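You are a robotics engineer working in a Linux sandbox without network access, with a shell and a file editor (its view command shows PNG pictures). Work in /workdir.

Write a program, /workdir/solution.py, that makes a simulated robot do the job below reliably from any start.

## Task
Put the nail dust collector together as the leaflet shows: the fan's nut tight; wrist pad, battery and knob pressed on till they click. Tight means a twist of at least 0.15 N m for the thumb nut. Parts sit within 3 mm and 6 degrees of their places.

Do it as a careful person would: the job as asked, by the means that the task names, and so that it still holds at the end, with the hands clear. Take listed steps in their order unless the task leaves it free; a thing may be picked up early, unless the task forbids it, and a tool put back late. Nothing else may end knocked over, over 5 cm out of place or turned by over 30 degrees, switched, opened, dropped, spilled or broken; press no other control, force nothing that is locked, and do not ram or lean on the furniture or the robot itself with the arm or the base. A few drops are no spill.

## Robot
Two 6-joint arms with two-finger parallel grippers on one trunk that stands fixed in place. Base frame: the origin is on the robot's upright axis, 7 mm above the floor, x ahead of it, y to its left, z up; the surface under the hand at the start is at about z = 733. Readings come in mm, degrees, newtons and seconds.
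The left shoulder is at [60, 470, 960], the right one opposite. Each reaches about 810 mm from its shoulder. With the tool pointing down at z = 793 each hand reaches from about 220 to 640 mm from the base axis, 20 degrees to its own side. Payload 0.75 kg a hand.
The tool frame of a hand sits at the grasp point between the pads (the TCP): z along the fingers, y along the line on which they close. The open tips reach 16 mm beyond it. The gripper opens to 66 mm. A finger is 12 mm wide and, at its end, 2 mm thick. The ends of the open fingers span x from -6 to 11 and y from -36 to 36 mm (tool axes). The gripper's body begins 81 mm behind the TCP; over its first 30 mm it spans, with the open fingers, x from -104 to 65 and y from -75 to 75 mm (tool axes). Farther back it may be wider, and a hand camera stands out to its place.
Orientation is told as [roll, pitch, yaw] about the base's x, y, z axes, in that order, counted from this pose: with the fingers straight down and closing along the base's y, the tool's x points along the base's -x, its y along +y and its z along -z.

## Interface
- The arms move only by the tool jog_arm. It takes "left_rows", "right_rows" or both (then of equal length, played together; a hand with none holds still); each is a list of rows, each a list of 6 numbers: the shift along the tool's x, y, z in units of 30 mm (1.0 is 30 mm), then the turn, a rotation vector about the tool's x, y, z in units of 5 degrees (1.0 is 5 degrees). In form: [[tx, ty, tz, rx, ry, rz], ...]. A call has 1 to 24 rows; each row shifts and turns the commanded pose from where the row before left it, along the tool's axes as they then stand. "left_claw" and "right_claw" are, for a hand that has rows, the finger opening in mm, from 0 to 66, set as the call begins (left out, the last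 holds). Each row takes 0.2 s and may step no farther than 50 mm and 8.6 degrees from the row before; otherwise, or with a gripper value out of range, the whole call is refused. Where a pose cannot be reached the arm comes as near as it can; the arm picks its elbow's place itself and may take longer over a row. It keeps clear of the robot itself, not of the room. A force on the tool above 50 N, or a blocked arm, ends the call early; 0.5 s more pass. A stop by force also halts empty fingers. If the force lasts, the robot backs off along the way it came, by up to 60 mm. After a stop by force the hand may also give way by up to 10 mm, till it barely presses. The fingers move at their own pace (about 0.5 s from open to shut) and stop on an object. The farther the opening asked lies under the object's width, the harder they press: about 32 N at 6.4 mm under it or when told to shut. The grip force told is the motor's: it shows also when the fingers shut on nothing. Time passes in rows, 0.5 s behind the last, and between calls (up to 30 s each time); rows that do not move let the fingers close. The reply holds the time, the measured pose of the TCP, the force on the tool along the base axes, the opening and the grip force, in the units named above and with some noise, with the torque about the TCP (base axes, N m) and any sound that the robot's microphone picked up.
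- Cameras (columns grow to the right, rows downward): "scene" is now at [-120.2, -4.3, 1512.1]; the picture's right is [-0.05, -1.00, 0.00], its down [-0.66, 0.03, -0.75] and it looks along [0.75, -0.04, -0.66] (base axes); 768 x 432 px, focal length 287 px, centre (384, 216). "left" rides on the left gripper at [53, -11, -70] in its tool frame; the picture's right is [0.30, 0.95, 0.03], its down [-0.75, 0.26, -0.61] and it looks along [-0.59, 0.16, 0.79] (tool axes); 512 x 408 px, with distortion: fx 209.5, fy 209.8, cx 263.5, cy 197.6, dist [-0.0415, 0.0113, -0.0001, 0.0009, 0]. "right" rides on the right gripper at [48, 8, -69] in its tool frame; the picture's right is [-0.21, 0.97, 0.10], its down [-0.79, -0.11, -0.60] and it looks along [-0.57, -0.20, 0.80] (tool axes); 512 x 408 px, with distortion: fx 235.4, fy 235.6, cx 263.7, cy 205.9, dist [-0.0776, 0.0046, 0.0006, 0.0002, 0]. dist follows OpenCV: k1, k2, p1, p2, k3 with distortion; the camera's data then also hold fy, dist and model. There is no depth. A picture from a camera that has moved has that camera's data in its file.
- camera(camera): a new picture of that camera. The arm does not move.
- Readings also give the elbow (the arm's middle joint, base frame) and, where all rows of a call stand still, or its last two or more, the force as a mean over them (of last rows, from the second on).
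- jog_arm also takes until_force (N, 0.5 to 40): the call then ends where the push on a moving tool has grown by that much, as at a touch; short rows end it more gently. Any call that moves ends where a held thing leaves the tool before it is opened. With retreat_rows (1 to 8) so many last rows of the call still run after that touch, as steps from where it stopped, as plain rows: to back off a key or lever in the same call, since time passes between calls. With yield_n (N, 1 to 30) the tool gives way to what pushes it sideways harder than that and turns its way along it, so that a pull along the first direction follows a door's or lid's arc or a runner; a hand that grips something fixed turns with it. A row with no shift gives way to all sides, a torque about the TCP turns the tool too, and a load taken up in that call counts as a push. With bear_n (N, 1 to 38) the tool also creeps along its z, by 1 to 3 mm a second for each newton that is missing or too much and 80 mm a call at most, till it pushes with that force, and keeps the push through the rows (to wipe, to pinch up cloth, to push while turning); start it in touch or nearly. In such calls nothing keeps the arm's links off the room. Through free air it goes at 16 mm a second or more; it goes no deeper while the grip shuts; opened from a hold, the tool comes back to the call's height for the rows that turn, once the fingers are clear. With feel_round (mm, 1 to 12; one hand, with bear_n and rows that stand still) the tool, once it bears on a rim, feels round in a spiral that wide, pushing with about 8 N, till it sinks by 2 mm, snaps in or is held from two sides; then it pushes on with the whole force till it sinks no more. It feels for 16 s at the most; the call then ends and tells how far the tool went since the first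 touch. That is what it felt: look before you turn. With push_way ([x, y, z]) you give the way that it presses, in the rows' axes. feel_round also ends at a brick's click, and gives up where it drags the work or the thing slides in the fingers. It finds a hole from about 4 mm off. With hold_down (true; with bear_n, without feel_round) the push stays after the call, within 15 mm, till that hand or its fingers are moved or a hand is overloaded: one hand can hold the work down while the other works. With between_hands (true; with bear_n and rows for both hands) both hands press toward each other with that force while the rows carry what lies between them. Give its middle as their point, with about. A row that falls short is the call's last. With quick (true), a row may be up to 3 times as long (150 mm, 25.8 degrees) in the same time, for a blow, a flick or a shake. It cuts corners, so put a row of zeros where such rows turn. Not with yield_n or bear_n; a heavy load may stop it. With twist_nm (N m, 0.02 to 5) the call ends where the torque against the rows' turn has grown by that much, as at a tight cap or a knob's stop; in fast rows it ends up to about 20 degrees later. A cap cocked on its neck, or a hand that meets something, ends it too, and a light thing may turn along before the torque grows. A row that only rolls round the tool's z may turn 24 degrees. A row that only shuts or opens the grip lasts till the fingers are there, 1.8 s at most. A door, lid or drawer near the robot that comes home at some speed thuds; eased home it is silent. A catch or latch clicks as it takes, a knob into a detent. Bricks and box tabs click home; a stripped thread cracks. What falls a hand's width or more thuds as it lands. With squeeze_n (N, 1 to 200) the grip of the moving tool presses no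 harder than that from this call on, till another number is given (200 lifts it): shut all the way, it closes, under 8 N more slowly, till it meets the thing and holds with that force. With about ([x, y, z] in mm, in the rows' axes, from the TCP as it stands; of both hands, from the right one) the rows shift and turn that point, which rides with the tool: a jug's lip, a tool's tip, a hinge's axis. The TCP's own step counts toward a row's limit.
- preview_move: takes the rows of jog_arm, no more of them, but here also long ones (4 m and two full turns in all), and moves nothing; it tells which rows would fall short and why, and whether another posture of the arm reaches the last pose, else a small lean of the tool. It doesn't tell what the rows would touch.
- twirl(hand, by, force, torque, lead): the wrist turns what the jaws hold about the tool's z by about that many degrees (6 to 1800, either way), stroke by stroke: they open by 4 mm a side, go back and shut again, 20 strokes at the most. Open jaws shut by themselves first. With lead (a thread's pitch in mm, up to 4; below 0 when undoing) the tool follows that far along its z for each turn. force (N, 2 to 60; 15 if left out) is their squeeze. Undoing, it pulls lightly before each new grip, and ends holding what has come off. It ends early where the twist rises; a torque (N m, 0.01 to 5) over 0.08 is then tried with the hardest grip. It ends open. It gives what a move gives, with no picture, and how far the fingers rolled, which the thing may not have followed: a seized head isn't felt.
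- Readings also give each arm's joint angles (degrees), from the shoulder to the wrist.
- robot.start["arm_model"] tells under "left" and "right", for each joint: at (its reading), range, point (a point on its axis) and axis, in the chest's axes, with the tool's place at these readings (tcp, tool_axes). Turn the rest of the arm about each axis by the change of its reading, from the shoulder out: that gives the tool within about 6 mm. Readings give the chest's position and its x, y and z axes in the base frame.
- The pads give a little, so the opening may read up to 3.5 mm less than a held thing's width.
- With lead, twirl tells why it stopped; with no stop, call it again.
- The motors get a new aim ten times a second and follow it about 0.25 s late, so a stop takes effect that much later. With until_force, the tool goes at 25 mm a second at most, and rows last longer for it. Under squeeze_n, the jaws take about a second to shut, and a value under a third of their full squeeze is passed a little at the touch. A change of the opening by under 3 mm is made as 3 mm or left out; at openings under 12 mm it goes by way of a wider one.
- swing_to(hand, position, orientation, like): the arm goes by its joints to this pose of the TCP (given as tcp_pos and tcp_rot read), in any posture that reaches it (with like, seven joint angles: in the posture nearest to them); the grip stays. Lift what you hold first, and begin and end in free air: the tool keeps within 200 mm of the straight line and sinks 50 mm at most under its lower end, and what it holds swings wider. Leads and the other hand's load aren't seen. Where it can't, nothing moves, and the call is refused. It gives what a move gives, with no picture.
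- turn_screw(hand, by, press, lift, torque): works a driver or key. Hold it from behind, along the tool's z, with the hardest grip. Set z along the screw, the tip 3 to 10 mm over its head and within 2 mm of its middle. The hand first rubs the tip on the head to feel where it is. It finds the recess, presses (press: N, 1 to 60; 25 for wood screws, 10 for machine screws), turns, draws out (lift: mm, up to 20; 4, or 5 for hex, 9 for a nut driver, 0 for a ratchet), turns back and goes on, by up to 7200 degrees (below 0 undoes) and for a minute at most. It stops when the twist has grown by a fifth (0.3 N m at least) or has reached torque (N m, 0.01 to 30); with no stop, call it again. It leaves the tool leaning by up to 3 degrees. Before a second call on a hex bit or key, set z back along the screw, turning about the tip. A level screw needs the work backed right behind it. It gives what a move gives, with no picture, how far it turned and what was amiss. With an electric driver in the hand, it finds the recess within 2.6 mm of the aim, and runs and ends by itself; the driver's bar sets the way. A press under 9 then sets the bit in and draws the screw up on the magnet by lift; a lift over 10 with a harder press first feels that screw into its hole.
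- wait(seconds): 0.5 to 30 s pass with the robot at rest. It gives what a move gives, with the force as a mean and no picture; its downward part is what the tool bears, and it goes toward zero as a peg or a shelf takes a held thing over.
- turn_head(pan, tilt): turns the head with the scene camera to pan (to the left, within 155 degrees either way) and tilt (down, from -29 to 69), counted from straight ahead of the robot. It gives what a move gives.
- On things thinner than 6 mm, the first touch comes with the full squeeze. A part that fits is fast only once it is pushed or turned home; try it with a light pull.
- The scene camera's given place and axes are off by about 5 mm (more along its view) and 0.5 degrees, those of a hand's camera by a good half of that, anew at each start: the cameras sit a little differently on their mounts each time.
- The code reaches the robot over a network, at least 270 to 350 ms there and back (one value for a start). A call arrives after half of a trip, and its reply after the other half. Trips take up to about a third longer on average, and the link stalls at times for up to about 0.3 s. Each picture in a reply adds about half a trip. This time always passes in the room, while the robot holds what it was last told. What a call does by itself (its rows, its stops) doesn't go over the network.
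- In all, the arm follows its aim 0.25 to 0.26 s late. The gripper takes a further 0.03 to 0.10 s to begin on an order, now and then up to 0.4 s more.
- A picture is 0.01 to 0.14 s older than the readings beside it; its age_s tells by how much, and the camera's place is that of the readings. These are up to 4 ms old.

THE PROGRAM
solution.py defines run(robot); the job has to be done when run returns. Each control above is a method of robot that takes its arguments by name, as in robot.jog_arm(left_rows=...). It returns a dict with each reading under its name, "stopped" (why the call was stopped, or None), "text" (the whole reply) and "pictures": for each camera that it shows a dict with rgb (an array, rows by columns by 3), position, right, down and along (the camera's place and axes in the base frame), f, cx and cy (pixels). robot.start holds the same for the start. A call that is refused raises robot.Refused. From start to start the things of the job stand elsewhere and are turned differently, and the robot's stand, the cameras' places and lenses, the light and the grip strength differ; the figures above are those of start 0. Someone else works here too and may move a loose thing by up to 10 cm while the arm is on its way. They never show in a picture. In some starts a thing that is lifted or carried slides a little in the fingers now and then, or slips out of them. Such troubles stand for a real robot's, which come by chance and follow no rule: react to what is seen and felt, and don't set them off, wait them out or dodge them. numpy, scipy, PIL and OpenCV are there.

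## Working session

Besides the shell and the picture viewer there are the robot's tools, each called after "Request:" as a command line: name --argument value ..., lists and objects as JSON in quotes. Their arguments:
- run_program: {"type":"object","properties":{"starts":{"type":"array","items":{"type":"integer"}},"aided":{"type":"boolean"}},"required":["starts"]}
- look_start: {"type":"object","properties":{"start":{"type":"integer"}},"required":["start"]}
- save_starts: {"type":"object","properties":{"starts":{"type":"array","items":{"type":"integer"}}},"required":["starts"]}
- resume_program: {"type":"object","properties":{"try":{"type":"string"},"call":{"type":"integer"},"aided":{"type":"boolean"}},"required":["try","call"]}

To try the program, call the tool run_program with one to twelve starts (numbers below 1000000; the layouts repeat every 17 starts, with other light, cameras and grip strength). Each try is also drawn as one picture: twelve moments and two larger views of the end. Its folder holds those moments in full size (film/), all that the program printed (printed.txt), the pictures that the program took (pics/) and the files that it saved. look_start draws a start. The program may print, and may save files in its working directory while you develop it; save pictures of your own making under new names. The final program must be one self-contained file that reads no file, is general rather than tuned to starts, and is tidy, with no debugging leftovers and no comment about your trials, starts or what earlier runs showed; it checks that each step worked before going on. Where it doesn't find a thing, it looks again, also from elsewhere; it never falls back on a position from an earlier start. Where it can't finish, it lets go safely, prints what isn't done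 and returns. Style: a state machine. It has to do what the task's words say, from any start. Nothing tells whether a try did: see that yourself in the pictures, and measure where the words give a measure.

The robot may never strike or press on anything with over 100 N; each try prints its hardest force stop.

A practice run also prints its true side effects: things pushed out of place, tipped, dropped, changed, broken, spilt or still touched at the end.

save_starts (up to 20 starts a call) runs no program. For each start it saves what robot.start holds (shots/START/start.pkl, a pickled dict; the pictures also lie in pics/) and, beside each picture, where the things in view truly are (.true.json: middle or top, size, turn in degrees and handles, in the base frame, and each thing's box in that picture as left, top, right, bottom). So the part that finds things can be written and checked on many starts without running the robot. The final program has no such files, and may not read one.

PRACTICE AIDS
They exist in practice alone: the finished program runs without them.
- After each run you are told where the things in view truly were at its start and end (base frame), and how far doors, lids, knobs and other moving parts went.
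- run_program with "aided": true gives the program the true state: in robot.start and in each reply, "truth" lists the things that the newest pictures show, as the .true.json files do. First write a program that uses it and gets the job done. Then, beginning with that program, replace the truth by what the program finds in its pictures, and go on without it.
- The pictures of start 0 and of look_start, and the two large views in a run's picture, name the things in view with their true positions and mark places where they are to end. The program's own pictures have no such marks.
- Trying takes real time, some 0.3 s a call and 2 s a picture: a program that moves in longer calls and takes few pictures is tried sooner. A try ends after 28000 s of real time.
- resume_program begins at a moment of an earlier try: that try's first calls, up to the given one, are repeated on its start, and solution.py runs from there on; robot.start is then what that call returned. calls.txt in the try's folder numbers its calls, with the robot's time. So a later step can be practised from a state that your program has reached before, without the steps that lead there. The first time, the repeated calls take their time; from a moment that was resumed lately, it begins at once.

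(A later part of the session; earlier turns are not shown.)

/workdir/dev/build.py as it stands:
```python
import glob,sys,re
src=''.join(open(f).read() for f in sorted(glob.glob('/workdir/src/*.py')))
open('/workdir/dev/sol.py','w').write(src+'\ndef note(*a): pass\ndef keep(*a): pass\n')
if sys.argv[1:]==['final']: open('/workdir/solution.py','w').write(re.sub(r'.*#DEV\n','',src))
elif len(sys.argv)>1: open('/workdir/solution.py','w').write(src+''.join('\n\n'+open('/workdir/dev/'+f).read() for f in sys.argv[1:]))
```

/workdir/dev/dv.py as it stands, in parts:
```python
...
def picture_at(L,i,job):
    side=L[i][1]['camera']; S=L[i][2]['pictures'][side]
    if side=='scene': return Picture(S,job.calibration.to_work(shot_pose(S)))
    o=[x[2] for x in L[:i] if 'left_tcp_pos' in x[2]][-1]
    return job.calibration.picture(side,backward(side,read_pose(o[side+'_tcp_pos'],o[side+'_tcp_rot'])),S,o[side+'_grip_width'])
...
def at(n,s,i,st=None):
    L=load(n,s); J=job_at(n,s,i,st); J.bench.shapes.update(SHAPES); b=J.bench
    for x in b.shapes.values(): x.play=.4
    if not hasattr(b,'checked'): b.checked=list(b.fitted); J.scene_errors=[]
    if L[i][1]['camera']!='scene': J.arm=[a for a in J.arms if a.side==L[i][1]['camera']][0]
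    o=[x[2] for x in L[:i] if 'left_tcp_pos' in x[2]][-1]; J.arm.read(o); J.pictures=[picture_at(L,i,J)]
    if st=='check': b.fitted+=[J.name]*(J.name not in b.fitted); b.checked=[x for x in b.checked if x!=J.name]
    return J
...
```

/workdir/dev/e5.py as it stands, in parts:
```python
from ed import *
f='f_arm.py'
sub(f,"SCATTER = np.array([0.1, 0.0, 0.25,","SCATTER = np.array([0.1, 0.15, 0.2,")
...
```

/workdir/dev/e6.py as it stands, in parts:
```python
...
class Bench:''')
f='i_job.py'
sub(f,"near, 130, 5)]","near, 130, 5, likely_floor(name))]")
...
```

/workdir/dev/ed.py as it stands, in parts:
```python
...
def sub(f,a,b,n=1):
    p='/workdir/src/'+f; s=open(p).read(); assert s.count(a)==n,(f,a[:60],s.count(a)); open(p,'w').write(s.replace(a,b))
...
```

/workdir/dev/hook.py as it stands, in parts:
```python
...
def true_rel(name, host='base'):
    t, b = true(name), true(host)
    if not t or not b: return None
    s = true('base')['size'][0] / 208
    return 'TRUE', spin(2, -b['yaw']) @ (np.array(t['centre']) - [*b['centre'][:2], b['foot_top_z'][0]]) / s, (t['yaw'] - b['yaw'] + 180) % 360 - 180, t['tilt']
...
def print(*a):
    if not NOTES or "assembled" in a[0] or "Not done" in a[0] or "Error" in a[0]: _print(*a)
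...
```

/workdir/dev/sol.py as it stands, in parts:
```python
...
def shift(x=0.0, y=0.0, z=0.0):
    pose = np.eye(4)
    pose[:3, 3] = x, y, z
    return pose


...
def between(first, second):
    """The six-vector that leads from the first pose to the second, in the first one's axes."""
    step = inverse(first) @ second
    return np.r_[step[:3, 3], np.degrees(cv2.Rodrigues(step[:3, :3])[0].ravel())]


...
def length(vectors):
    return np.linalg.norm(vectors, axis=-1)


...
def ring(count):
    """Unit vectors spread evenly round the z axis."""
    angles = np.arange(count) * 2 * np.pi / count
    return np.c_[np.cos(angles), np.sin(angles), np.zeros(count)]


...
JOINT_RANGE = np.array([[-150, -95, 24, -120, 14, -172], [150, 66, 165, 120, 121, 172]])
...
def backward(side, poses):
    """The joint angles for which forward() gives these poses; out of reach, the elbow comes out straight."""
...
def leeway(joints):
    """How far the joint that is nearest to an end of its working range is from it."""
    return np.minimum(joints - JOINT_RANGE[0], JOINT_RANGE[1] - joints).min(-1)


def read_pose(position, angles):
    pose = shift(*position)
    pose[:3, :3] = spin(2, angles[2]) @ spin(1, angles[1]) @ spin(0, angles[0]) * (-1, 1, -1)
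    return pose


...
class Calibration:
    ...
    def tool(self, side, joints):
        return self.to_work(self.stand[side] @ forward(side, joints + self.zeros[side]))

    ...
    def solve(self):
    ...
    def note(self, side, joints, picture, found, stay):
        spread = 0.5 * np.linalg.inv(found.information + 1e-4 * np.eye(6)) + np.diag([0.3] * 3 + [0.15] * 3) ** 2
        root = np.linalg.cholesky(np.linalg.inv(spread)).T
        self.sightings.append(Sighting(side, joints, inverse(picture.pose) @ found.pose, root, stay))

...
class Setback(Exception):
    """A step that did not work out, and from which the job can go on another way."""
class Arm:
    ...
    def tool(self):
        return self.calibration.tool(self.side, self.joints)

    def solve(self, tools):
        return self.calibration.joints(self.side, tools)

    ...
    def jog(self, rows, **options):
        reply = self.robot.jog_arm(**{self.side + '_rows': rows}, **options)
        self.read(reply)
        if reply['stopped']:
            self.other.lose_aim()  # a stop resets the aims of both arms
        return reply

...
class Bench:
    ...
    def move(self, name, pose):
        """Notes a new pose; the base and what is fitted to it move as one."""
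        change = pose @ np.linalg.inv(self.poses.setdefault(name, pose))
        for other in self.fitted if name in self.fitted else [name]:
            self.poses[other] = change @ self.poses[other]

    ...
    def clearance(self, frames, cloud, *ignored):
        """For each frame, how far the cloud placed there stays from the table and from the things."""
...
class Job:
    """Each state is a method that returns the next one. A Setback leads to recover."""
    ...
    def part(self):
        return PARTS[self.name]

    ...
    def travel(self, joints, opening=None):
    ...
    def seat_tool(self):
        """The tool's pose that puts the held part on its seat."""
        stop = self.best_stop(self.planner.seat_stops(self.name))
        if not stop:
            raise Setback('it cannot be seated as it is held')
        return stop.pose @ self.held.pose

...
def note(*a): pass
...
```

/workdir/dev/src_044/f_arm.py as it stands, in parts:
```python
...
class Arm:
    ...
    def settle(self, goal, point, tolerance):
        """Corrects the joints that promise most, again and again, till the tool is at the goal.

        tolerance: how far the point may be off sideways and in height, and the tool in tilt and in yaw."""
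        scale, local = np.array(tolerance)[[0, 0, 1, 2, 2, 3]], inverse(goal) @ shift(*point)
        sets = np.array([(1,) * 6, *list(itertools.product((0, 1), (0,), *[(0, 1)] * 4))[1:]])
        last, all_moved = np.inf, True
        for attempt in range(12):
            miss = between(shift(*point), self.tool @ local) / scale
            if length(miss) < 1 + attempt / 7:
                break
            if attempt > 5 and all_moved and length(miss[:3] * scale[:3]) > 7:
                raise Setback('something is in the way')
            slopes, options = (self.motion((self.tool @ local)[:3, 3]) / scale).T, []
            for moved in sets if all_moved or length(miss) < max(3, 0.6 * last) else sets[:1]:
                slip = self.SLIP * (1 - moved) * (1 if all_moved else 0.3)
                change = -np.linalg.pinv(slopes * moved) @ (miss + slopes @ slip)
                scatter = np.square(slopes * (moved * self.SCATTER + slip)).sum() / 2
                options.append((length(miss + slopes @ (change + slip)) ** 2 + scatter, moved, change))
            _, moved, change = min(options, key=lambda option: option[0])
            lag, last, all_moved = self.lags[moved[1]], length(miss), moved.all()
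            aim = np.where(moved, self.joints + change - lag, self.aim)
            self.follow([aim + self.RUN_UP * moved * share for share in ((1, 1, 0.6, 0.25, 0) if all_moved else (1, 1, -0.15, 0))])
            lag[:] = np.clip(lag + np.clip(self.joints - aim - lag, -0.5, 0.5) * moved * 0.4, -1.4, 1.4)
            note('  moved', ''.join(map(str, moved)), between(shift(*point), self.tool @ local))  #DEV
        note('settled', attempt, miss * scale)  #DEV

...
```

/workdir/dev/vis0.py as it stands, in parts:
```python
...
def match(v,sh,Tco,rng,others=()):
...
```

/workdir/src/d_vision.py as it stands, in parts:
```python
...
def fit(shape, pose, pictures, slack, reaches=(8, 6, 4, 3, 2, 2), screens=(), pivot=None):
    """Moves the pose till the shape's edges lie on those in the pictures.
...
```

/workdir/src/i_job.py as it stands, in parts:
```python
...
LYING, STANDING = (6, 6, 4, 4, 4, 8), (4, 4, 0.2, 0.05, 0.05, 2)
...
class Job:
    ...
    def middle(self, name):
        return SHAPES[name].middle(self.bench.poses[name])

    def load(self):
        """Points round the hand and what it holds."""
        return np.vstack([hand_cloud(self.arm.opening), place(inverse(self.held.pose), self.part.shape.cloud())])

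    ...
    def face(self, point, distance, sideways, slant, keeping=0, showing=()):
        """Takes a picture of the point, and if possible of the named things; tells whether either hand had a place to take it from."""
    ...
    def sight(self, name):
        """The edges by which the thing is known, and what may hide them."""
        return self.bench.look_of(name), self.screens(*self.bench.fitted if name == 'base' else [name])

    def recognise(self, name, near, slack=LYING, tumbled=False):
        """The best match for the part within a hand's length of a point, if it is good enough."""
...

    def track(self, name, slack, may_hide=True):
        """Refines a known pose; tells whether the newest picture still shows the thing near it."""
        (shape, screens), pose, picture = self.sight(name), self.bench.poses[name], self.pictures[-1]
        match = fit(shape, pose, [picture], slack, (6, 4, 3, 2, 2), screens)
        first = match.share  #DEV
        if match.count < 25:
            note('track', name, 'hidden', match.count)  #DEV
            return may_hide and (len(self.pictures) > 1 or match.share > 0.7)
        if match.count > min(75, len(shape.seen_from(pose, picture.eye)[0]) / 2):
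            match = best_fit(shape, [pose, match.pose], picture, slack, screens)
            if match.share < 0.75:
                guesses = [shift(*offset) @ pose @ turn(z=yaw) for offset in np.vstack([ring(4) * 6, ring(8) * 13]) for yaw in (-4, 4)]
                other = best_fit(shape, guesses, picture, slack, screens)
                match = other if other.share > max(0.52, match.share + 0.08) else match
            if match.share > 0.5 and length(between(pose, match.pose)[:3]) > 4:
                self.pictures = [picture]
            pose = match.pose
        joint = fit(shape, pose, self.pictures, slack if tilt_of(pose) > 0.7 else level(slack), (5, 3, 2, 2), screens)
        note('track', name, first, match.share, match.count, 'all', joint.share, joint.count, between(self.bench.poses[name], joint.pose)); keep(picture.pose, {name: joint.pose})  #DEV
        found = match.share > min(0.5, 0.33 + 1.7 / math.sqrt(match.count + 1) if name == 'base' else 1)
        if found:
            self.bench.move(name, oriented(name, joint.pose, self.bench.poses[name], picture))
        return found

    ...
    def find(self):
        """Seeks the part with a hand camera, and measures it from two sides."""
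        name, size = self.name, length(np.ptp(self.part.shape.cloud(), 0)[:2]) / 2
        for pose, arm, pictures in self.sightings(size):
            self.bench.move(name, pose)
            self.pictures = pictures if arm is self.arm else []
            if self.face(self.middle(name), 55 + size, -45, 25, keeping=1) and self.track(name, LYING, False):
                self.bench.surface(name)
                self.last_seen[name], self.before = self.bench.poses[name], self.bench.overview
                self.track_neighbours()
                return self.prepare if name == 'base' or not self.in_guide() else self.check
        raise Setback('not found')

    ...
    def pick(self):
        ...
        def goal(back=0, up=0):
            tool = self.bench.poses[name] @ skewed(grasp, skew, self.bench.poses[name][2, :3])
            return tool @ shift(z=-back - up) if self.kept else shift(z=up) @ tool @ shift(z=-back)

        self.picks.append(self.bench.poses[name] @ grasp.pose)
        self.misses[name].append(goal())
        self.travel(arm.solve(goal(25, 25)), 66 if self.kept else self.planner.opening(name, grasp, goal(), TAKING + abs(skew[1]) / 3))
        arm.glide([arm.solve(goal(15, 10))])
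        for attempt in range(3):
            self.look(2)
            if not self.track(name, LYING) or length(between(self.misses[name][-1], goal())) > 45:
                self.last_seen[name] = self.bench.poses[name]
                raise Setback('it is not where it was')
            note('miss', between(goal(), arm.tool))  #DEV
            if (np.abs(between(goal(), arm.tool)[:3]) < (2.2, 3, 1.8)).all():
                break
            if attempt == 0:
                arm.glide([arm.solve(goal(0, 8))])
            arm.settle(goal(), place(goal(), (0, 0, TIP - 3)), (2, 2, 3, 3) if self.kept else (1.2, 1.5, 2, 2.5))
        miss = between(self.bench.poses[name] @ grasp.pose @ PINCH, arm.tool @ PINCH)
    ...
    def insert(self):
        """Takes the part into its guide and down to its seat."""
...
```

```bash
cd /workdir/dev; cat > p.py <<'E'
from ed import *
sub('f_arm.py',"""            if attempt > 5 and all_moved and length(miss[:3] * scale[:3]) > 7:
""","""            held_off = all_moved and length(miss[:3] * scale[:3]) > 7
            if length(self.force) > 30 or held_off and (attempt > 5 or length(self.force) > 17):
""")
sub('i_job.py',"""            if not self.track(name, LYING) or length(between(self.misses[name][-1], goal())) > 45:
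""","""            if not self.track(name, LYING) or length(between(self.misses[name][-1], goal()) * (1, 1, 1, 2.5, 2.5, 1)) > 45:
""")
sub('i_job.py',"""            if self.face(self.middle(name), 55 + size, -45, 25, keeping=1) and self.track(name, LYING, False):
""","""            if not self.face(self.middle(name), 55 + size, -45, 25, keeping=1):
                continue
            self.reconsider(name)
            if self.track(name, LYING, False):
""")
sub('i_job.py','''    def track(self, name, slack, may_hide=True):
''','''    def reconsider(self, name):
        """Takes the pose that the newest picture shows by itself, if that fits all the pictures clearly better."""
        def agreement(pose):
            matches = [fit(shape, pose, [picture], LYING, screens=screens) for picture in self.pictures]
            return np.mean([match.share * (match.count > 25) for match in matches])

        shape, screens = self.sight(name)
        known = agreement(self.bench.poses[name])
        other = known < 0.8 and self.recognise(name, self.middle(name))
        note('reconsider', known, other and agreement(other.pose))  #DEV
        if other and agreement(other.pose) > known + 0.05:
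            self.bench.move(name, other.pose)

    def track(self, name, slack, may_hide=True):
''')
sub('i_job.py',"""        found = match.share > min(0.5, 0.33 + 1.7 / math.sqrt(match.count + 1) if name == 'base' else 1)
""","""        found = match.share > 0.5
        if name == 'base':
            found |= match.share > 0.33 + 1.7 / math.sqrt(1 + (joint if joint.share > 0.6 else match).count)
""")
E
python p.py; python build.py; cat > q3.py <<'E'
from dv import *
sol.keep=lambda *a:None
sol.note=lambda *a:print('   ',*[np.round(x,2) if isinstance(x,(float,np.ndarray)) else x for x in a])
L=load(44,111)
for a,b in ((408,410),(412,414)):
    J=at(44,111,b,'find'); J.pictures.insert(0,picture_at(L,a,J)); J.bench.poses['battery']=L[a][2]['marks'][-1][1]['battery']
    J.reconsider('battery'); J.track('battery',LYING,False)
L=load(44,112)
for i in range(568,575):
    r=L[i][2]
    if 'left_tcp_pos' in r: print(i,L[i][0],len(L[i][1].get('left_rows',[])),backward('left',read_pose(r['left_tcp_pos'],r['left_tcp_rot'])),r['left_tcp_pos'])
print(JOINT_RANGE)
E
python q3.py
```

```text
    recognise battery 0.84 124 124 [ 297.03  420.67   17.11  -29.88 -110.18  110.19] moved 20.73 False
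    reconsider 0.53 0.73
    track battery 0.84 0.84 124 all 0.7 248 [ 0.39 -1.33  0.66 -0.01  0.28  0.  ]
    recognise battery 0.89 124 124 [ 296.71  420.5    17.82  -30.01 -110.1   110.09] moved 34.06 False
    reconsider 0.68 0.77
    track battery 0.94 0.89 124 all 0.68 248 [ 0.13 -0.04  0.23 -0.01 -0.1  -0.  ]
568 jog_arm 7 [ -60.66   47.2    79.64   89.22   40.52 -103.42] [477.5, -7.9, 847.9]
569 jog_arm 7 [ -61.03   47.28   79.09   88.22   40.85 -102.63] [475.4, -10.6, 849.1]
570 jog_arm 3 [ -61.06   47.79   79.14   88.38   40.87 -103.06] [474.7, -9.8, 843.6]
571 jog_arm 2 [ -60.71   47.62   78.89   85.59   40.   -102.01] [475.0, -8.1, 840.8]
572 jog_arm 21 [-56.99  45.7   77.9   69.18  31.39 -89.56] [483.6, -3.4, 835.8]
573 jog_arm 14 [-56.87  45.85  77.44  70.26  31.03 -90.25] [486.3, -5.9, 838.6]
[[-150  -95   24 -120   14 -172]
 [ 150   66  165  120  121  172]]
```

```bash
cd /workdir/dev; cat t_drop.py; cat res.sh; cat ../src/h_planner.py
```

```text
DROP = list(PARTS)[1:]
def run(robot, job=None, state='survey'):
    job = job or Job(robot); rng = np.random.default_rng(int(abs(robot.start['left_tcp_pos'][0]) * 10) + SEED); todo = list(DROP); insert = Job.insert
    def dropping(self):
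        if self.name not in todo: return insert(self)
        todo.remove(self.name); arm = self.arm; r = rng.choice([4, 15, 40]); off = ring(36)[rng.integers(36)] * r
        self.travel(arm.solve(shift(*off[:2], self.part.entry + rng.uniform(25, 50)) @ self.seat_tool()))
        arm.jog([[0.0] * 6] * 5, **{arm.side + '_claw': arm.opening + 9}); arm.jog([[0.0] * 6] * 5, **{arm.side + '_claw': 0.0})
        note('DROPPED', self.name, r, true_rel(self.name)); self.rounds[len(self.to_do)] = 9
        raise Setback('test drop')
    dropping.__name__ = 'insert'; Job.insert = dropping
    job.run(getattr(job, state))
SEED = 0
#!/bin/bash
# res.sh folder call state
cat > t_res.py <<F
def run(robot):
    job=restore(robot,'$1',$2,'$3'); job.run(job.$3)
F
python build.py t_res.py hook.py && python -c "import sol; print('ok')"


# ---------------------------------------------------------------- planning

Plan = namedtuple('Plan', 'cost arm grasp skew')
# Where a hand may take a part: to its 'seat', to the 'table', or to a place in the 'air' for the other hand, the taker.
# The cost is that of getting it on from there.
Stop = namedtuple('Stop', 'kind pose cost taker', defaults=(None,))
# By how much the closing line may be out of true, about the tool's x and the vertical; the part turns as the fingers shut.
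SQUARE = (0, 0)
SKEWS = tuple(itertools.product((0, -7, 7, -14, 14, -21, 21), (0, -12, 12, -24, 24, -36, 36, -48, 48)))
TAKING, LEAVING = 19, 9  # by how much the fingers have to open beyond a part's width
RELAY_COST, HANDOVER_COSTS = 6.0, {'pad': 12.0, 'battery': 12.0, 'teal filter': 30.0, 'yellow filter': 30.0}
SMALL_PARTS = ('nut', 'knob', 'battery')
HANDY_PLACES = {(x, side * y) for x, y in ((300, 0), (290, 80), (480, 0), (370, 150), (420, 400), (560, 250)) for side in (-1, 1)}


def remoteness(bases):
    """The cost of working on a base at these poses."""
    near, far = np.sort([length((bases @ shift(*FAN))[..., :2, 3] - shoulder[:2]) for shoulder in SHOULDERS.values()], 0)
    return np.maximum(near - 550, 0) / 30 + np.maximum(far - 580, 0) / 40


def dragged(base, pull):
    """The pose of the base after that pull on its shaft; it trails a little."""
    shaft = place(base, (*FAN, 0))
    return shift(*(shaft + pull)) @ turn(z=np.cross(shaft - base[:3, 3], pull)[2] / 400) @ shift(*-shaft) @ base


def skewed(grasp, skew, up):
    """The tool's pose in the frame of the part, in which `up` is given too."""
    (lean, twist), pinch = skew, grasp.pose @ PINCH
    return pinch @ turn(*twist * up @ pinch[:3, :3]) @ turn(x=lean) @ shift(z=-abs(lean) * grasp.width / 250) @ inverse(PINCH)


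def skew_costs(shape, grasp):
    """The wider the grasp and the larger the part, the less readily it turns."""
    size = length(shape.cloud() - (grasp.pose @ PINCH)[:3, 3]).max()
    return np.square(SKEWS) @ (1 / 50, ((grasp.width + size / 12) / 300) ** 2)


def crowding(givers, taker):
    """For each of the giving hand's grasps, the cost of having the taking hand so near."""
    def gaps(frames, opening, other_opening):
        points = hand_cloud(opening) @ frames[:, :3, :3].swapaxes(1, 2) + frames[:, None, :3, 3]
        return hand_shape(other_opening).distance(points).min(1)

    frames, width = inverse(taker.pose) @ np.array([giver.pose for giver in givers]), max(giver.width for giver in givers)
    gap = np.minimum(gaps(frames, width, taker.width + TAKING), gaps(inverse(frames), taker.width + TAKING, width))
    return np.where(gap > 10, 40 / np.maximum(gap, 10), np.inf)


class Planner:
    """Chooses arms, grasps, places and paths."""

    def __init__(self, arms, bench):
        self.arms, self.bench = arms, bench

    def tool_costs(self, arm, tools, cloud, *ignored, rise=45, spare=5):
        """The cost of working with the tool at each pose: endless where it is out of reach or would collide."""
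        flat = tools.reshape(-1, 4, 4)
        room = np.minimum(leeway(arm.solve(flat)), leeway(arm.solve(shift(z=rise) @ flat)))
        costs, reached = np.full(len(flat), np.inf), room > spare
        if reached.any():
            gap = self.bench.clearance(flat[reached], cloud, *ignored)
            costs[reached] = np.where(gap > 1, 12 / room[reached] + 3 / np.maximum(gap, 1), np.inf)
        return costs.reshape(tools.shape[:-2])

    def grasp_costs(self, arm, name, poses, choices, spare=5, play=TAKING):
        """Costs by pose of the part and grasp."""
        costs = np.zeros((len(poses), len(choices)))
        for width in {grasp.width for grasp in choices}:
            group = [i for i, grasp in enumerate(choices) if grasp.width == width]
            tools = np.reshape(poses, (-1, 1, 4, 4)) @ np.array([choices[i].pose for i in group])
            costs[:, group] = self.tool_costs(arm, tools, shutting_cloud(width, play), name, spare=spare)
        return costs

    def best_pick(self, name, stops, failed, spare=5):
        """The cheapest way to take the part to one of the stops, unlike the tool poses that have failed if need be."""
        pose, choices, plans = self.bench.poses[name], PARTS[name].grasps, [Plan(np.inf, None, None, SQUARE)]
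        variants = [grasp._replace(pose=skewed(grasp, skew, pose[2, :3])) for grasp in choices for skew in SKEWS]
        extras = np.array([grasp.cost + skew_costs(SHAPES[name], grasp) for grasp in choices])
        extras += [[sum(3 * (length(between(tool, pose @ grasp.pose)) < 35) for tool in failed)] for grasp in choices]
        for arm in self.arms if stops else ():
            costs = self.grasp_costs(arm, name, [pose], variants, spare).reshape(extras.shape) + extras
            usable = np.flatnonzero(np.isfinite(costs).any(1))
            if len(usable):
                costs[usable] += self.stop_costs(arm, name, stops, [choices[i] for i in usable], spare).min(0)[:, None]
                grasp, skew = np.unravel_index(costs.argmin(), costs.shape)
                plans.append(Plan(costs.min(), arm, choices[grasp], SKEWS[skew]))
        return min(plans, key=lambda plan: plan.cost)

    def in_the_way(self, goal):
        """The loose parts that the base would meet on its way to the goal, or that would be hard to take beside it there."""
        def gap(name, base):
            return SHAPES['base'].distance(place(inverse(base) @ self.bench.poses[name], SHAPES[name].cloud())).min()

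        start = self.bench.poses['base']
        way = [dragged(start, ((goal - start) @ shift(*FAN))[:3, 3] * share) for share in (0.4, 0.7, 1)]
        return [name for name in self.bench.loose()
                if min(gap(name, base) for base in way) < 2 or name in SMALL_PARTS and gap(name, goal) < 22]

    def base_stops(self):
        """Poses to which the base can be slid and at which a hand can turn the nut, the best first."""
        start, room = self.bench.poses['base'], self.bench.room(0, 'base', *SMALL_PARTS)
        pulls = lattice((300, -180, 0), (520, 180, 0), 10) - start[:3, 3] * (1, 1, 0)
        halfway, poses = (np.array([dragged(start, pull * share) for pull in pulls]) for share in (0.5, 1))
        costs = 30 / (self.margins('base', poses, room) + 3) + 20 / (self.margins('base', halfway, room) + 4)
        costs += remoteness(poses) + length(pulls) / 500
        possible = np.flatnonzero(self.margins('base', poses, self.bench.room(0, 'base', *self.bench.loose())))
        stops = [Stop('table', poses[i], costs[i] + 3 * len(self.in_the_way(poses[i])) + 4 * (not self.nut_turners(poses[i], 16)))
                 for i in possible if self.nut_turners(poses[i], 11)]
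        return sorted(stops, key=lambda stop: stop.cost)[:60]

    def opening(self, name, grasp, tool, least):
        """How wide the fingers can open round the part without coming near anything else."""
        plays = np.linspace(max(29, least + 6), least, 5)
        gaps = np.array([self.bench.clearance(tool[None], shutting_cloud(grasp.width, play), name)[0] for play in plays])
        return min(66.0, grasp.width + plays[np.argmax(gaps > min(6, gaps[-1] - 0.5))])

    def seats(self, name):
        part = PARTS[name]
        return [self.bench.poses[part.host] @ part.seat @ turn(z=yaw) for yaw in part.turns]

    def seatings(self, name):
        """Poses of the part in its guide."""
        return [shift(z=PARTS[name].entry * share) @ seat for seat in self.seats(name)[:4] for share in (0, 0.5, 1)]

    def seat_stops(self, name):
        return [Stop('seat', pose, 0.0) for pose in self.seats(name)]

    def stop_costs(self, arm, name, stops, choices, spare=5):
        """Costs by stop and grasp."""
        costs = self.grasp_costs(arm, name, [stop.pose for stop in stops], choices, spare=spare, play=LEAVING)
        for row, stop in zip(costs, stops):
            row += stop.cost
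            if stop.taker:
                row += np.inf if stop.taker.arm is arm else crowding(choices, stop.taker.grasp)
        return costs

    def best_stop(self, arm, name, stops, held):
        """The best of the stops for the part as it is held, if any can be reached."""
        if not stops:
            return None
        moves = np.abs(arm.solve(np.array([stop.pose for stop in stops]) @ held.pose) - arm.joints).max(1)
        costs = self.stop_costs(arm, name, stops, [held], spare=0.5)[:, 0] + moves / 100
        return stops[costs.argmin()] if np.isfinite(costs.min()) else None

    def margins(self, name, poses, room):
        """For each pose, how much of the surface is free round the part."""
        cloud = place(poses[0], SHAPES[name].cloud())
        corners = cloud[cv2.convexHull(np.rint(cloud[:, :2]).astype(np.int32), returnPoints=False)[:, 0]]
        rim = np.vstack([np.linspace(a, b, int(length(b - a) / 12) + 1, False) for a, b in zip(corners, np.roll(corners, 1, 0))])
        points = place(inverse(poses[0]), np.vstack([rim, (rim[::3] + rim.mean(0)) / 2]))
        return self.bench.sample(room, points @ poses[:, :3, :3].swapaxes(1, 2) + poses[:, None, :3, 3]).min(1)

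    def free_stops(self, name):
        """Free poses for the part on the table or a board, in easy reach of one arm or of both, each with a cost."""
        surfaces = [(self.bench.room(height, name), height, cost) for height, cost in ((0, 0), (BOARD, 1.5))]
        spots, stops = np.array([shift(x, y) for x, y in lattice((270, -480), (660, 480), 15)]), []
        for rest, yaw, (room, height, cost) in itertools.product(PARTS[name].rests, range(0, 360, 20), surfaces):
            poses = spots @ shift(z=height) @ turn(z=yaw) @ rest.pose
            margins = self.margins(name, poses, room)
            poses, costs = poses[margins > 7], cost + 20 / margins[margins > 7]
            for best in {(costs + length(poses[:, :2, 3] - handy) / 80).argmin() for handy in HANDY_PLACES if len(poses)}:
                stops.append(Stop('table', poses[best], costs[best] + rest.cost))
        return stops

    def makeshift_stops(self, name):
        """Any free places on the table, also with the part let go while it still leans; it then falls flat."""
        shape, stops = SHAPES[name], []
        for stop, lean in itertools.product(self.free_stops(name), np.vstack([np.zeros(3), ring(4) * 20])):
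            middle = shift(*shape.middle(stop.pose))
            pose = middle @ turn(*lean) @ inverse(middle) @ stop.pose
            lift = place(stop.pose, shape.cloud())[:, 2].min() - place(pose, shape.cloud())[:, 2].min()
            stops.append(Stop('table', shift(z=lift) @ pose, stop.cost + 40 + length(lean) / 4 + length(pose[:2, 3]) / 50))
        return stops

    def shifts(self, name):
        """Ways along which the part could slide to where more grasps reach it, the best first."""
        shape, pose = SHAPES[name], self.bench.poses[name]
        ways, flat = np.vstack([ring(24) * distance for distance in (35, 70, 120)]), flattened(shape, pose)
        sunk = place(pose, shape.cloud())[:, 2].min() - place(flat, shape.cloud())[:, 2].min()
        ends = np.array([shift(*way[:2], sunk) @ flat for way in ways])
        gaps = np.array([self.bench.clearance(np.array([shift(*way * share) @ pose for way in ways]), shape.cloud(), name)
                         for share in np.linspace(0, 1, 7)])
        worths = np.isfinite(self.holding_costs(name, ends)).mean((0, 2)) / (100 + length(ways))
        worths *= (gaps.min(0) > min(gaps[0, 0], 2) - 2) & (self.bench.sample(self.bench.beyond, ends[:, :3, 3]) < 85)
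        return [ways[i] for i in np.argsort(-worths) if worths[i] > 0]

    def shover(self, name):
        """The arm, the tool's first pose and the way along which the shut fingertips can push the part into the open."""
        shape, pose = SHAPES[name], self.bench.poses[name]
        tilts = np.vstack([np.zeros(3), ring(8) * 18, ring(12) * 35, ring(16) * 50])
        stances = np.array([turn(*tilt) @ turn(z=yaw) @ turn(y=180) @ shift(-PAD_MIDDLE, 0, -TIP)
                            for tilt in tilts for yaw in range(0, 360, 30)])
        for way in self.shifts(name):
            lead = unit(way) * (14 - ((place(pose, shape.cloud()) - shape.middle(pose)) @ unit(way)).min())
            tools = shift(*shape.middle(pose) - lead - UP) @ stances
            tracks = np.array([shift(*(lead + way) * share) @ tools for share in (0.3, 0.65, 1)])
            costs = np.array([self.tool_costs(arm, tools, hand_cloud(0), spare=2)
                              + self.tool_costs(arm, tracks, hand_cloud(0), name, spare=2).max(0) for arm in self.arms])
            if np.isfinite(costs.min()):
                arm, tool = np.unravel_index(costs.argmin(), costs.shape)
                return self.arms[arm], tools[tool], lead + way
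        raise Setback('no hand reaches it')

    def holding_costs(self, name, poses):
        """Costs by arm, pose of the part and grasp."""
        return np.array([self.grasp_costs(arm, name, poses, PARTS[name].grasps, spare=10) for arm in self.arms])

    def meetings(self, name):
        """Poses for the part in free air between the arms."""
        spots = np.array([shift(x, y, 130) for x, y in lattice((330, -90), (450, 90), 30)])
        free = self.bench.clearance(spots, lattice((-90, -150, -60), (90, 150, -60), 30), name)
        spot = spots[np.argmax(free - length(spots[:, :2, 3] - (370, 0)) / 10)]
        return [spot @ shift(z=height) @ turn(z=yaw) @ turn(y=pitch) @ turn(x=roll) for height, yaw, pitch, roll
                in itertools.product((0, 50), range(0, 360, 30), range(-60, 61, 30), range(0, 360, 30))]

    def air_stops(self, name, poses, holds, onward):
        """For each arm and each grasp with which it may give the part, the best meeting with the other arm."""
        choices, stops = PARTS[name].grasps, {}
        crowded = np.array([crowding(choices, grasp) + grasp.cost for grasp in choices])
        steepness = (np.array(poses)[:, None] @ np.array([grasp.pose for grasp in choices]))[..., 2, 1] ** 2
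        for giver, given in itertools.product((0, 1), range(len(choices))):
            taking = holds[1 - giver] + 4 * steepness + onward[1 - giver] + HANDOVER_COSTS[name]
            totals = taking + crowded[:, given] + holds[giver, :, given, None]
            pose, taken = np.unravel_index(totals.argmin(), totals.shape)
            if np.isfinite(totals.min()):
                plan = Plan(taking[pose, taken] + choices[taken].cost, self.arms[1 - giver], choices[taken], SQUARE)
                stops[giver, pose, taken] = Stop('air', poses[pose], plan.cost, plan)
        return list(stops.values())

    def relay_stops(self, name):
        """Places where the part can change from one grasp to another, each with the cost of getting it on to its seat."""
        choices, free, relays = PARTS[name].grasps, self.free_stops(name), []
        meetings = self.meetings(name) if name in HANDOVER_COSTS else []
        resting, aloft = (self.holding_costs(name, poses) for poses in ([stop.pose for stop in free], meetings))
        for _ in range(3):
            onward = np.array([self.stop_costs(arm, name, self.seat_stops(name) + relays, choices).min(0) for arm in self.arms])
            totals = (resting + onward[:, None] + [grasp.cost for grasp in choices]).min((0, 2)) + RELAY_COST
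            relays = [stop._replace(cost=stop.cost + total) for stop, total in zip(free, totals) if np.isfinite(total)]
            relays += self.air_stops(name, meetings, aloft, onward) if meetings else []
        return relays

    def nut_turners(self, base, spare=5):
        """The arms that can stand upright over the shaft, the one with most leeway first."""
        tools = base @ shift(*FAN, 62) @ np.array([turn(z=yaw) @ turn(y=180) for yaw in (0, 120, 240)])
        room = {arm: leeway(arm.solve(tools)).max() for arm in self.arms}
        return sorted((arm for arm in room if room[arm] > spare), key=room.get, reverse=True)

    def presser(self, name, point):
        """The arm and the tool's pose, as upright as can be, that put the shut fingertips on the point."""
        tilts, yaws = lattice((-40, 0), (40, 355), 5).T
        tools = np.array([shift(*point) @ turn(z=yaw) @ turn(y=180 + tilt) @ shift(-PAD_MIDDLE + PAD_HALF * np.clip(tilt / 10, -1, 1), 0, -TIP)
                          for tilt, yaw in zip(tilts, yaws)])
        costs = np.array([self.tool_costs(arm, tools, hand_cloud(0), name, rise=30) + (tilts / 20) ** 2 for arm in self.arms])
        if not np.isfinite(costs.min()):
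            raise Setback('no hand reaches it')
        arm, tool = np.unravel_index(costs.argmin(), costs.shape)
        return self.arms[arm], tools[tool]

    def base_too_far(self):
        """Whether no hand can turn the nut, or the bare base could stand much handier."""
        base = self.bench.poses['base']
        return not self.nut_turners(base, 9) or (
            self.bench.fitted == ['base'] and any(stop.cost < remoteness(base) - 0.5 for stop in self.base_stops()))

    def viewpoints(self, arm, point, distance, sideways=0.0, slant=0, rolls=range(-150, 151, 30), tilt=0, cant=0):
        """Costs and joint angles, the cheapest first, of poses from which the hand camera has the point in free view."""
        aimed = shift(*point) @ turn(z=bearing(point - SHOULDERS[arm.side])) @ turn(x=cant)
        tools = np.array([aimed @ turn(y=180 - lean) @ turn(z=roll) @ shift(0.2 * distance - 37, sideways, -distance)
                          for lean in range(tilt, 70, 5) for roll in rolls])
        joints = arm.solve(tools)
        slants = arccos(unit((tools @ (50, 0, -70, 1))[:, :3] - point)[:, 2])
        costs = self.tool_costs(arm, tools, hand_cloud(66), rise=0) + ((slants - slant) / 20) ** 2 + np.abs(joints - arm.joints).max(1) / 200
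        costs[self.bench.clearance(tools, hand_cloud(66)) < 22] = np.inf
        return [(costs[i], joints[i]) for i in costs.argsort() if np.isfinite(costs[i])]

    def path(self, arm, goal, cloud, *ignored):
        """Waypoints to the goal's joint angles that keep the cloud round the tool clear, raised and drawn in as needed."""
        lift, tuck = np.array([0, -1, 0, 0, 1, 0]), np.array([0, -1, 1.8, 0, -0.8, 0])
        start, best = arm.joints, (-np.inf, None)
        for first, last, middle in sorted(itertools.product((0, 4, 9, 15), (0, 4, 9, 15), (0, 15, 35)), key=sum):
            corners = [start + lift * first, (start + goal + lift * (first + last)) / 2 + tuck * middle, goal + lift * last]
            corners = [np.clip(joints, *JOINT_RANGE) for joints in corners] + [goal]
            track = np.vstack([np.linspace(a, b, int(np.abs((b - a) / (2, 2, 3, 6, 6, 9)).max()) + 2)
                               for a, b in zip([start] + corners, corners)])
            tools = np.array([arm.calibration.tool(arm.side, joints) for joints in track])
            gaps = self.bench.clearance(tools, cloud, *ignored)
            away = [length((tools - end)[:, :3, 3]) + 40 * length((tools - end)[:, :3, 0]) for end in tools[[0, -1]]]
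            wanted = np.minimum(32, np.minimum(gaps[0] + 0.4 * away[0], gaps[-1] + 0.4 * away[1]) - 3)
            best = max(best, ((gaps - wanted).min(), corners), key=lambda option: option[0])
            if best[0] >= 0:
                break
        note('path', first, last, middle, best[0]) if best[0] < 0 else None  #DEV
        if best[0] < -22:
            raise Setback('no clear path')
        return best[1]
```

```bash
cd /workdir/dev; cat > t_drop2.py <<'E'
DROP = ['nut', 'yellow filter', 'grille', 'pad', 'battery', 'knob']
def run(robot, job=None, state='survey'):
    job = job or Job(robot); rng = np.random.default_rng(int(abs(robot.start['left_tcp_pos'][0]) * 10) + SEED); todo = list(rng.choice(DROP, 3, replace=False)); insert = Job.insert
    def dropping(self):
        if self.name not in todo: return insert(self)
        todo.remove(self.name); arm = self.arm
        for _ in range(30):
            r = rng.uniform(55, 95); off = ring(36)[rng.integers(36)] * r
            j = arm.solve(shift(*off[:2], self.part.entry + rng.uniform(35, 70)) @ self.seat_tool())
            if leeway(j) > 1 and self.bench.clearance(arm.calibration.tool(arm.side, j)[None], self.load(), self.name)[0] > 12: break
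        self.travel(j)
        arm.jog([[0.0] * 6] * 5, **{arm.side + '_claw': arm.opening + 9}); arm.jog([[0.0] * 6] * 5, **{arm.side + '_claw': 0.0})
        note('DROPPED', self.name, r, true_rel(self.name)); self.rounds[len(self.to_do)] = 7
        raise Setback('test drop')
    dropping.__name__ = 'insert'; Job.insert = dropping
    job.run(getattr(job, state))
SEED = 0
E
python build.py t_drop2.py hook.py && python -c "import sol; print('ok')"
```

```text
ok
```

Request:
run_program --starts '[115,117,111,107,112,103,104,109]' --aided true

```text
start 115: the program ran to its end; ended at 2261 s after 754 calls; force stops 0; side effects: none; picture: runs/045_start115/film.png
truly, at the start (base frame, mm): dust collector base middle [416.0, -9.0, 769.0], turned 179.0 degrees; black fan rotor middle [539.0, 185.0, 758.0], turned 82.0 degrees; white fan duct middle [462.0, 372.0, 787.0], turned -76.0 degrees; teal carbon filter middle [387.0, -208.0, 756.0], turned 84.0 degrees; yellow pleated filter middle [401.0, -375.0, 756.0], turned 89.0 degrees; metal grille middle [529.0, -226.0, 756.0], turned 96.0 degrees; thumb nut middle [267.0, 64.0, 749.0], turned -80.0 degrees; pink wrist pad middle [520.0, -387.0, 765.0], turned -139.0 degrees; blue battery pack middle [309.0, 350.0, 760.0], turned 123.0 degrees; black speed knob middle [607.0, -313.0, 755.0], turned 116.0 degrees; duct board middle [408.0, 269.0, 749.0], turned -86.0 degrees; filter board middle [453.0, -291.0, 751.0], turned -88.0 degrees
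truly, at the end (base frame, mm): dust collector base middle [360.0, -39.0, 769.0], turned 166.0 degrees; white fan duct middle [398.0, -50.0, 799.0], turned 166.0 degrees; yellow pleated filter middle [394.0, -61.0, 827.0], turned 166.0 degrees; metal grille middle [394.0, -61.0, 842.0], turned 166.0 degrees; pink wrist pad middle [230.0, 6.0, 781.0], turned 7.0 degrees; blue battery pack middle [309.0, 349.0, 760.0], turned 123.0 degrees; black speed knob middle [607.0, -313.0, 755.0], turned 116.0 degrees; duct board middle [408.0, 269.0, 749.0], turned -86.0 degrees; filter board middle [453.0, -291.0, 751.0], turned -88.0 degrees
Not done: pad, battery, knob, grille

start 117: the program ran to its end; ended at 1672 s after 582 calls; force stops 0; side effects: none; picture: runs/045_start117/film.png
truly, at the start (base frame, mm): dust collector base middle [458.0, -110.0, 762.0], turned -177.0 degrees; black fan rotor middle [457.0, 124.0, 751.0], turned -11.0 degrees; white fan duct middle [498.0, 362.0, 778.0], turned 75.0 degrees; teal carbon filter middle [480.0, -308.0, 749.0], turned -173.0 degrees; yellow pleated filter middle [375.0, -499.0, 749.0], turned -20.0 degrees; metal grille middle [297.0, -367.0, 749.0], turned -93.0 degrees; thumb nut middle [374.0, 65.0, 742.0], turned -171.0 degrees; pink wrist pad middle [542.0, -441.0, 759.0], turned 97.0 degrees; blue battery pack middle [327.0, 288.0, 753.0], turned 33.0 degrees; black speed knob middle [464.0, -503.0, 750.0], turned -168.0 degrees; duct board middle [430.0, 214.0, 743.0], turned -90.0 degrees
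truly, at the end (base frame, mm): dust collector base middle [292.0, -54.0, 762.0], turned 162.0 degrees; white fan duct middle [327.0, -65.0, 791.0], turned 162.0 degrees; yellow pleated filter middle [323.0, -76.0, 817.0], turned -18.0 degrees; metal grille middle [323.0, -76.0, 832.0], turned -18.0 degrees; pink wrist pad middle [344.0, -13.0, 833.0], turned 162.0 degrees; blue battery pack middle [248.0, 61.0, 747.0], turned -108.0 degrees; black speed knob middle [464.0, -503.0, 750.0], turned -168.0 degrees; filter board middle [435.0, -390.0, 745.0], turned -83.0 degrees; duct board middle [429.0, 213.0, 743.0], turned -89.0 degrees
Not done: battery, knob, grille

start 111: the program ran to its end; ended at 2216 s after 683 calls; force stops 0; side effects: none; picture: runs/045_start111/film.png
truly, at the start (base frame, mm): dust collector base middle [370.0, 97.0, 768.0], turned -118.0 degrees; black fan rotor middle [439.0, 290.0, 757.0], turned -79.0 degrees; white fan duct middle [501.0, 506.0, 784.0], turned 54.0 degrees; teal carbon filter middle [342.0, -139.0, 755.0], turned 87.0 degrees; yellow pleated filter middle [356.0, -309.0, 755.0], turned -39.0 degrees; metal grille middle [474.0, -150.0, 755.0], turned -177.0 degrees; thumb nut middle [463.0, -304.0, 753.0], turned 118.0 degrees; pink wrist pad middle [557.0, -283.0, 763.0], turned 70.0 degrees; blue battery pack middle [275.0, 398.0, 759.0], turned -30.0 degrees; black speed knob middle [262.0, 329.0, 756.0], turned 156.0 degrees; filter board middle [413.0, -204.0, 750.0], turned -86.0 degrees; duct board middle [375.0, 386.0, 748.0], turned -90.0 degrees; leaflet middle [690.0, 127.0, 874.0], turned -81.0 degrees
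truly, at the end (base frame, mm): dust collector base middle [325.0, 113.0, 768.0], turned -136.0 degrees; white fan duct middle [354.0, 140.0, 798.0], turned -136.0 degrees; yellow pleated filter middle [362.0, 133.0, 825.0], turned -136.0 degrees; metal grille middle [362.0, 132.0, 840.0], turned -136.0 degrees; blue battery pack middle [275.0, 398.0, 759.0], turned -30.0 degrees; black speed knob middle [262.0, 329.0, 756.0], turned 156.0 degrees; duct board middle [375.0, 386.0, 748.0], turned -90.0 degrees; filter board middle [413.0, -204.0, 750.0], turned -86.0 degrees
Not done: pad, battery, knob, grille

start 107: the program ran to its end; ended at 1610 s after 630 calls; force stops 0; side effects: none; picture: runs/045_start107/film.png
truly, at the start (base frame, mm): dust collector base middle [350.0, -159.0, 763.0], turned 15.0 degrees; black fan rotor middle [562.0, 35.0, 752.0], turned 172.0 degrees; white fan duct middle [618.0, 172.0, 780.0], turned -30.0 degrees; teal carbon filter middle [354.0, -504.0, 751.0], turned 89.0 degrees; yellow pleated filter middle [312.0, -349.0, 751.0], turned 150.0 degrees; metal grille middle [533.0, -366.0, 751.0], turned -40.0 degrees; thumb nut middle [345.0, 93.0, 749.0], turned -116.0 degrees; pink wrist pad middle [521.0, -521.0, 760.0], turned -95.0 degrees; blue battery pack middle [388.0, 291.0, 754.0], turned 73.0 degrees; black speed knob middle [606.0, -573.0, 746.0], turned -180.0 degrees; duct board middle [463.0, 176.0, 744.0], turned -98.0 degrees; filter board middle [428.0, -450.0, 746.0], turned -95.0 degrees; leaflet middle [761.0, -200.0, 870.0], turned -94.0 degrees
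truly, at the end (base frame, mm): dust collector base middle [340.0, -168.0, 763.0], turned 11.0 degrees; white fan duct middle [303.0, -175.0, 792.0], turned 11.0 degrees; yellow pleated filter middle [301.0, -164.0, 818.0], turned -169.0 degrees; metal grille middle [301.0, -165.0, 833.0], turned 11.0 degrees; pink wrist pad middle [313.0, -230.0, 834.0], turned 11.0 degrees; blue battery pack middle [396.0, -122.0, 789.0], turned 12.0 degrees; black speed knob middle [409.0, -189.0, 785.0], turned 160.0 degrees; filter board middle [429.0, -450.0, 746.0], turned -95.0 degrees; duct board middle [456.0, 178.0, 745.0], turned -100.0 degrees
The collector is assembled.

start 112: the program ran to its end; ended at 2479 s after 919 calls; force stops 0; side effects: none; picture: runs/045_start112/film.png
truly, at the start (base frame, mm): dust collector base middle [500.0, -65.0, 765.0], turned 86.0 degrees; black fan rotor middle [572.0, 149.0, 754.0], turned 71.0 degrees; white fan duct middle [561.0, 340.0, 783.0], turned 131.0 degrees; teal carbon filter middle [468.0, -423.0, 752.0], turned 8.0 degrees; yellow pleated filter middle [387.0, -298.0, 752.0], turned 102.0 degrees; metal grille middle [569.0, -249.0, 752.0], turned 10.0 degrees; thumb nut middle [475.0, 138.0, 751.0], turned -101.0 degrees; pink wrist pad middle [678.0, -404.0, 760.0], turned -68.0 degrees; blue battery pack middle [400.0, 267.0, 756.0], turned -83.0 degrees; black speed knob middle [594.0, -420.0, 753.0], turned -51.0 degrees; duct board middle [517.0, 215.0, 746.0], turned -88.0 degrees
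truly, at the end (base frame, mm): dust collector base middle [491.0, -76.0, 765.0], turned 87.0 degrees; white fan duct middle [490.0, -115.0, 794.0], turned 87.0 degrees; yellow pleated filter middle [478.0, -114.0, 820.0], turned 87.0 degrees; metal grille middle [478.0, -114.0, 836.0], turned 87.0 degrees; pink wrist pad middle [546.0, -118.0, 837.0], turned -93.0 degrees; blue battery pack middle [460.0, -10.0, 790.0], turned 86.0 degrees; black speed knob middle [529.0, -13.0, 787.0], turned -129.0 degrees; filter board middle [522.0, -336.0, 748.0], turned -78.0 degrees; duct board middle [533.0, 243.0, 746.0], turned -90.0 degrees
The collector is assembled.

start 103: the program ran to its end; ended at 1898 s after 719 calls; force stops 0; side effects: none; picture: runs/045_start103/film.png
truly, at the start (base frame, mm): dust collector base middle [479.0, -39.0, 763.0], turned -87.0 degrees; black fan rotor middle [563.0, 155.0, 751.0], turned 128.0 degrees; white fan duct middle [584.0, 414.0, 779.0], turned 15.0 degrees; teal carbon filter middle [333.0, -243.0, 749.0], turned 163.0 degrees; yellow pleated filter middle [402.0, -399.0, 749.0], turned -147.0 degrees; metal grille middle [538.0, -219.0, 749.0], turned 148.0 degrees; thumb nut middle [300.0, 8.0, 742.0], turned -158.0 degrees; pink wrist pad middle [641.0, -392.0, 757.0], turned -96.0 degrees; blue battery pack middle [378.0, 266.0, 753.0], turned 81.0 degrees; black speed knob middle [679.0, -263.0, 745.0], turned 56.0 degrees; duct board middle [458.0, 260.0, 743.0], turned -91.0 degrees
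truly, at the end (base frame, mm): dust collector base middle [349.0, -22.0, 763.0], turned -75.0 degrees; white fan duct middle [339.0, 15.0, 792.0], turned -75.0 degrees; yellow pleated filter middle [350.0, 18.0, 818.0], turned 105.0 degrees; metal grille middle [351.0, 17.0, 834.0], turned -75.0 degrees; pink wrist pad middle [285.0, 0.0, 835.0], turned -75.0 degrees; blue battery pack middle [399.0, -76.0, 788.0], turned -76.0 degrees; black speed knob middle [332.0, -94.0, 785.0], turned -38.0 degrees; filter board middle [490.0, -317.0, 745.0], turned -83.0 degrees; duct board middle [458.0, 260.0, 743.0], turned -91.0 degrees
The collector is assembled.

start 104: the program ran to its end; ended at 1664 s after 562 calls; force stops 0; side effects: none; picture: runs/045_start104/film.png
truly, at the start (base frame, mm): dust collector base middle [494.0, -124.0, 763.0], turned -80.0 degrees; black fan rotor middle [542.0, 151.0, 751.0], turned -104.0 degrees; white fan duct middle [560.0, 300.0, 780.0], turned 168.0 degrees; teal carbon filter middle [328.0, -319.0, 749.0], turned 180.0 degrees; yellow pleated filter middle [549.0, -323.0, 749.0], turned -150.0 degrees; metal grille middle [425.0, -482.0, 749.0], turned 6.0 degrees; thumb nut middle [420.0, 68.0, 748.0], turned 48.0 degrees; pink wrist pad middle [569.0, -471.0, 759.0], turned 90.0 degrees; blue battery pack middle [416.0, 278.0, 753.0], turned -174.0 degrees; black speed knob middle [679.0, -365.0, 744.0], turned 106.0 degrees; duct board middle [473.0, 203.0, 743.0], turned -86.0 degrees; filter board middle [467.0, -404.0, 745.0], turned -90.0 degrees
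truly, at the end (base frame, mm): dust collector base middle [342.0, -112.0, 763.0], turned -63.0 degrees; white fan duct middle [324.0, -77.0, 792.0], turned -63.0 degrees; teal carbon filter middle [335.0, -71.0, 804.0], turned 117.0 degrees; yellow pleated filter middle [469.0, 5.0, 746.0], turned -54.0 degrees; metal grille middle [425.0, -482.0, 749.0], turned 6.0 degrees; pink wrist pad middle [569.0, -471.0, 759.0], turned 90.0 degrees; blue battery pack middle [416.0, 278.0, 753.0], turned -174.0 degrees; black speed knob middle [679.0, -365.0, 744.0], turned 106.0 degrees; filter board middle [467.0, -404.0, 745.0], turned -90.0 degrees; duct board middle [473.0, 203.0, 743.0], turned -86.0 degrees
Not done: yellow filter, grille, pad, battery, knob

start 109: the program ran to its end; ended at 2230 s after 722 calls; force stops 0; side effects: dc pad on the floor; picture: runs/045_start109/film.png
truly, at the start (base frame, mm): dust collector base middle [368.0, -100.0, 772.0], turned 108.0 degrees; black fan rotor middle [578.0, 143.0, 761.0], turned 144.0 degrees; white fan duct middle [488.0, 333.0, 789.0], turned 140.0 degrees; teal carbon filter middle [381.0, -331.0, 759.0], turned -166.0 degrees; yellow pleated filter middle [425.0, -467.0, 759.0], turned -77.0 degrees; metal grille middle [546.0, -218.0, 758.0], turned -69.0 degrees; thumb nut middle [378.0, 127.0, 758.0], turned 135.0 degrees; pink wrist pad middle [550.0, -299.0, 767.0], turned 161.0 degrees; blue battery pack middle [340.0, 182.0, 763.0], turned -31.0 degrees; black speed knob middle [667.0, -406.0, 754.0], turned -105.0 degrees; duct board middle [465.0, 215.0, 753.0], turned -89.0 degrees; filter board middle [486.0, -379.0, 755.0], turned -76.0 degrees; teal towel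 middle [765.0, 373.0, 774.0], its own corners [[735.0, 499.0, 747.0], [779.0, 362.0, 747.0], [872.0, 294.0, 747.0], [738.0, 434.0, 811.0]], 17% lying open
truly, at the end (base frame, mm): dust collector base middle [363.0, -108.0, 772.0], turned 102.0 degrees; white fan duct middle [370.0, -144.0, 800.0], turned 102.0 degrees; yellow pleated filter middle [359.0, -147.0, 826.0], turned -78.0 degrees; metal grille middle [359.0, -146.0, 841.0], turned -78.0 degrees; blue battery pack middle [340.0, 182.0, 763.0], turned -32.0 degrees; black speed knob middle [667.0, -406.0, 754.0], turned -105.0 degrees; filter board middle [486.0, -379.0, 755.0], turned -76.0 degrees; duct board middle [465.0, 215.0, 753.0], turned -89.0 degrees
Not done: pad, battery, knob, grille
```

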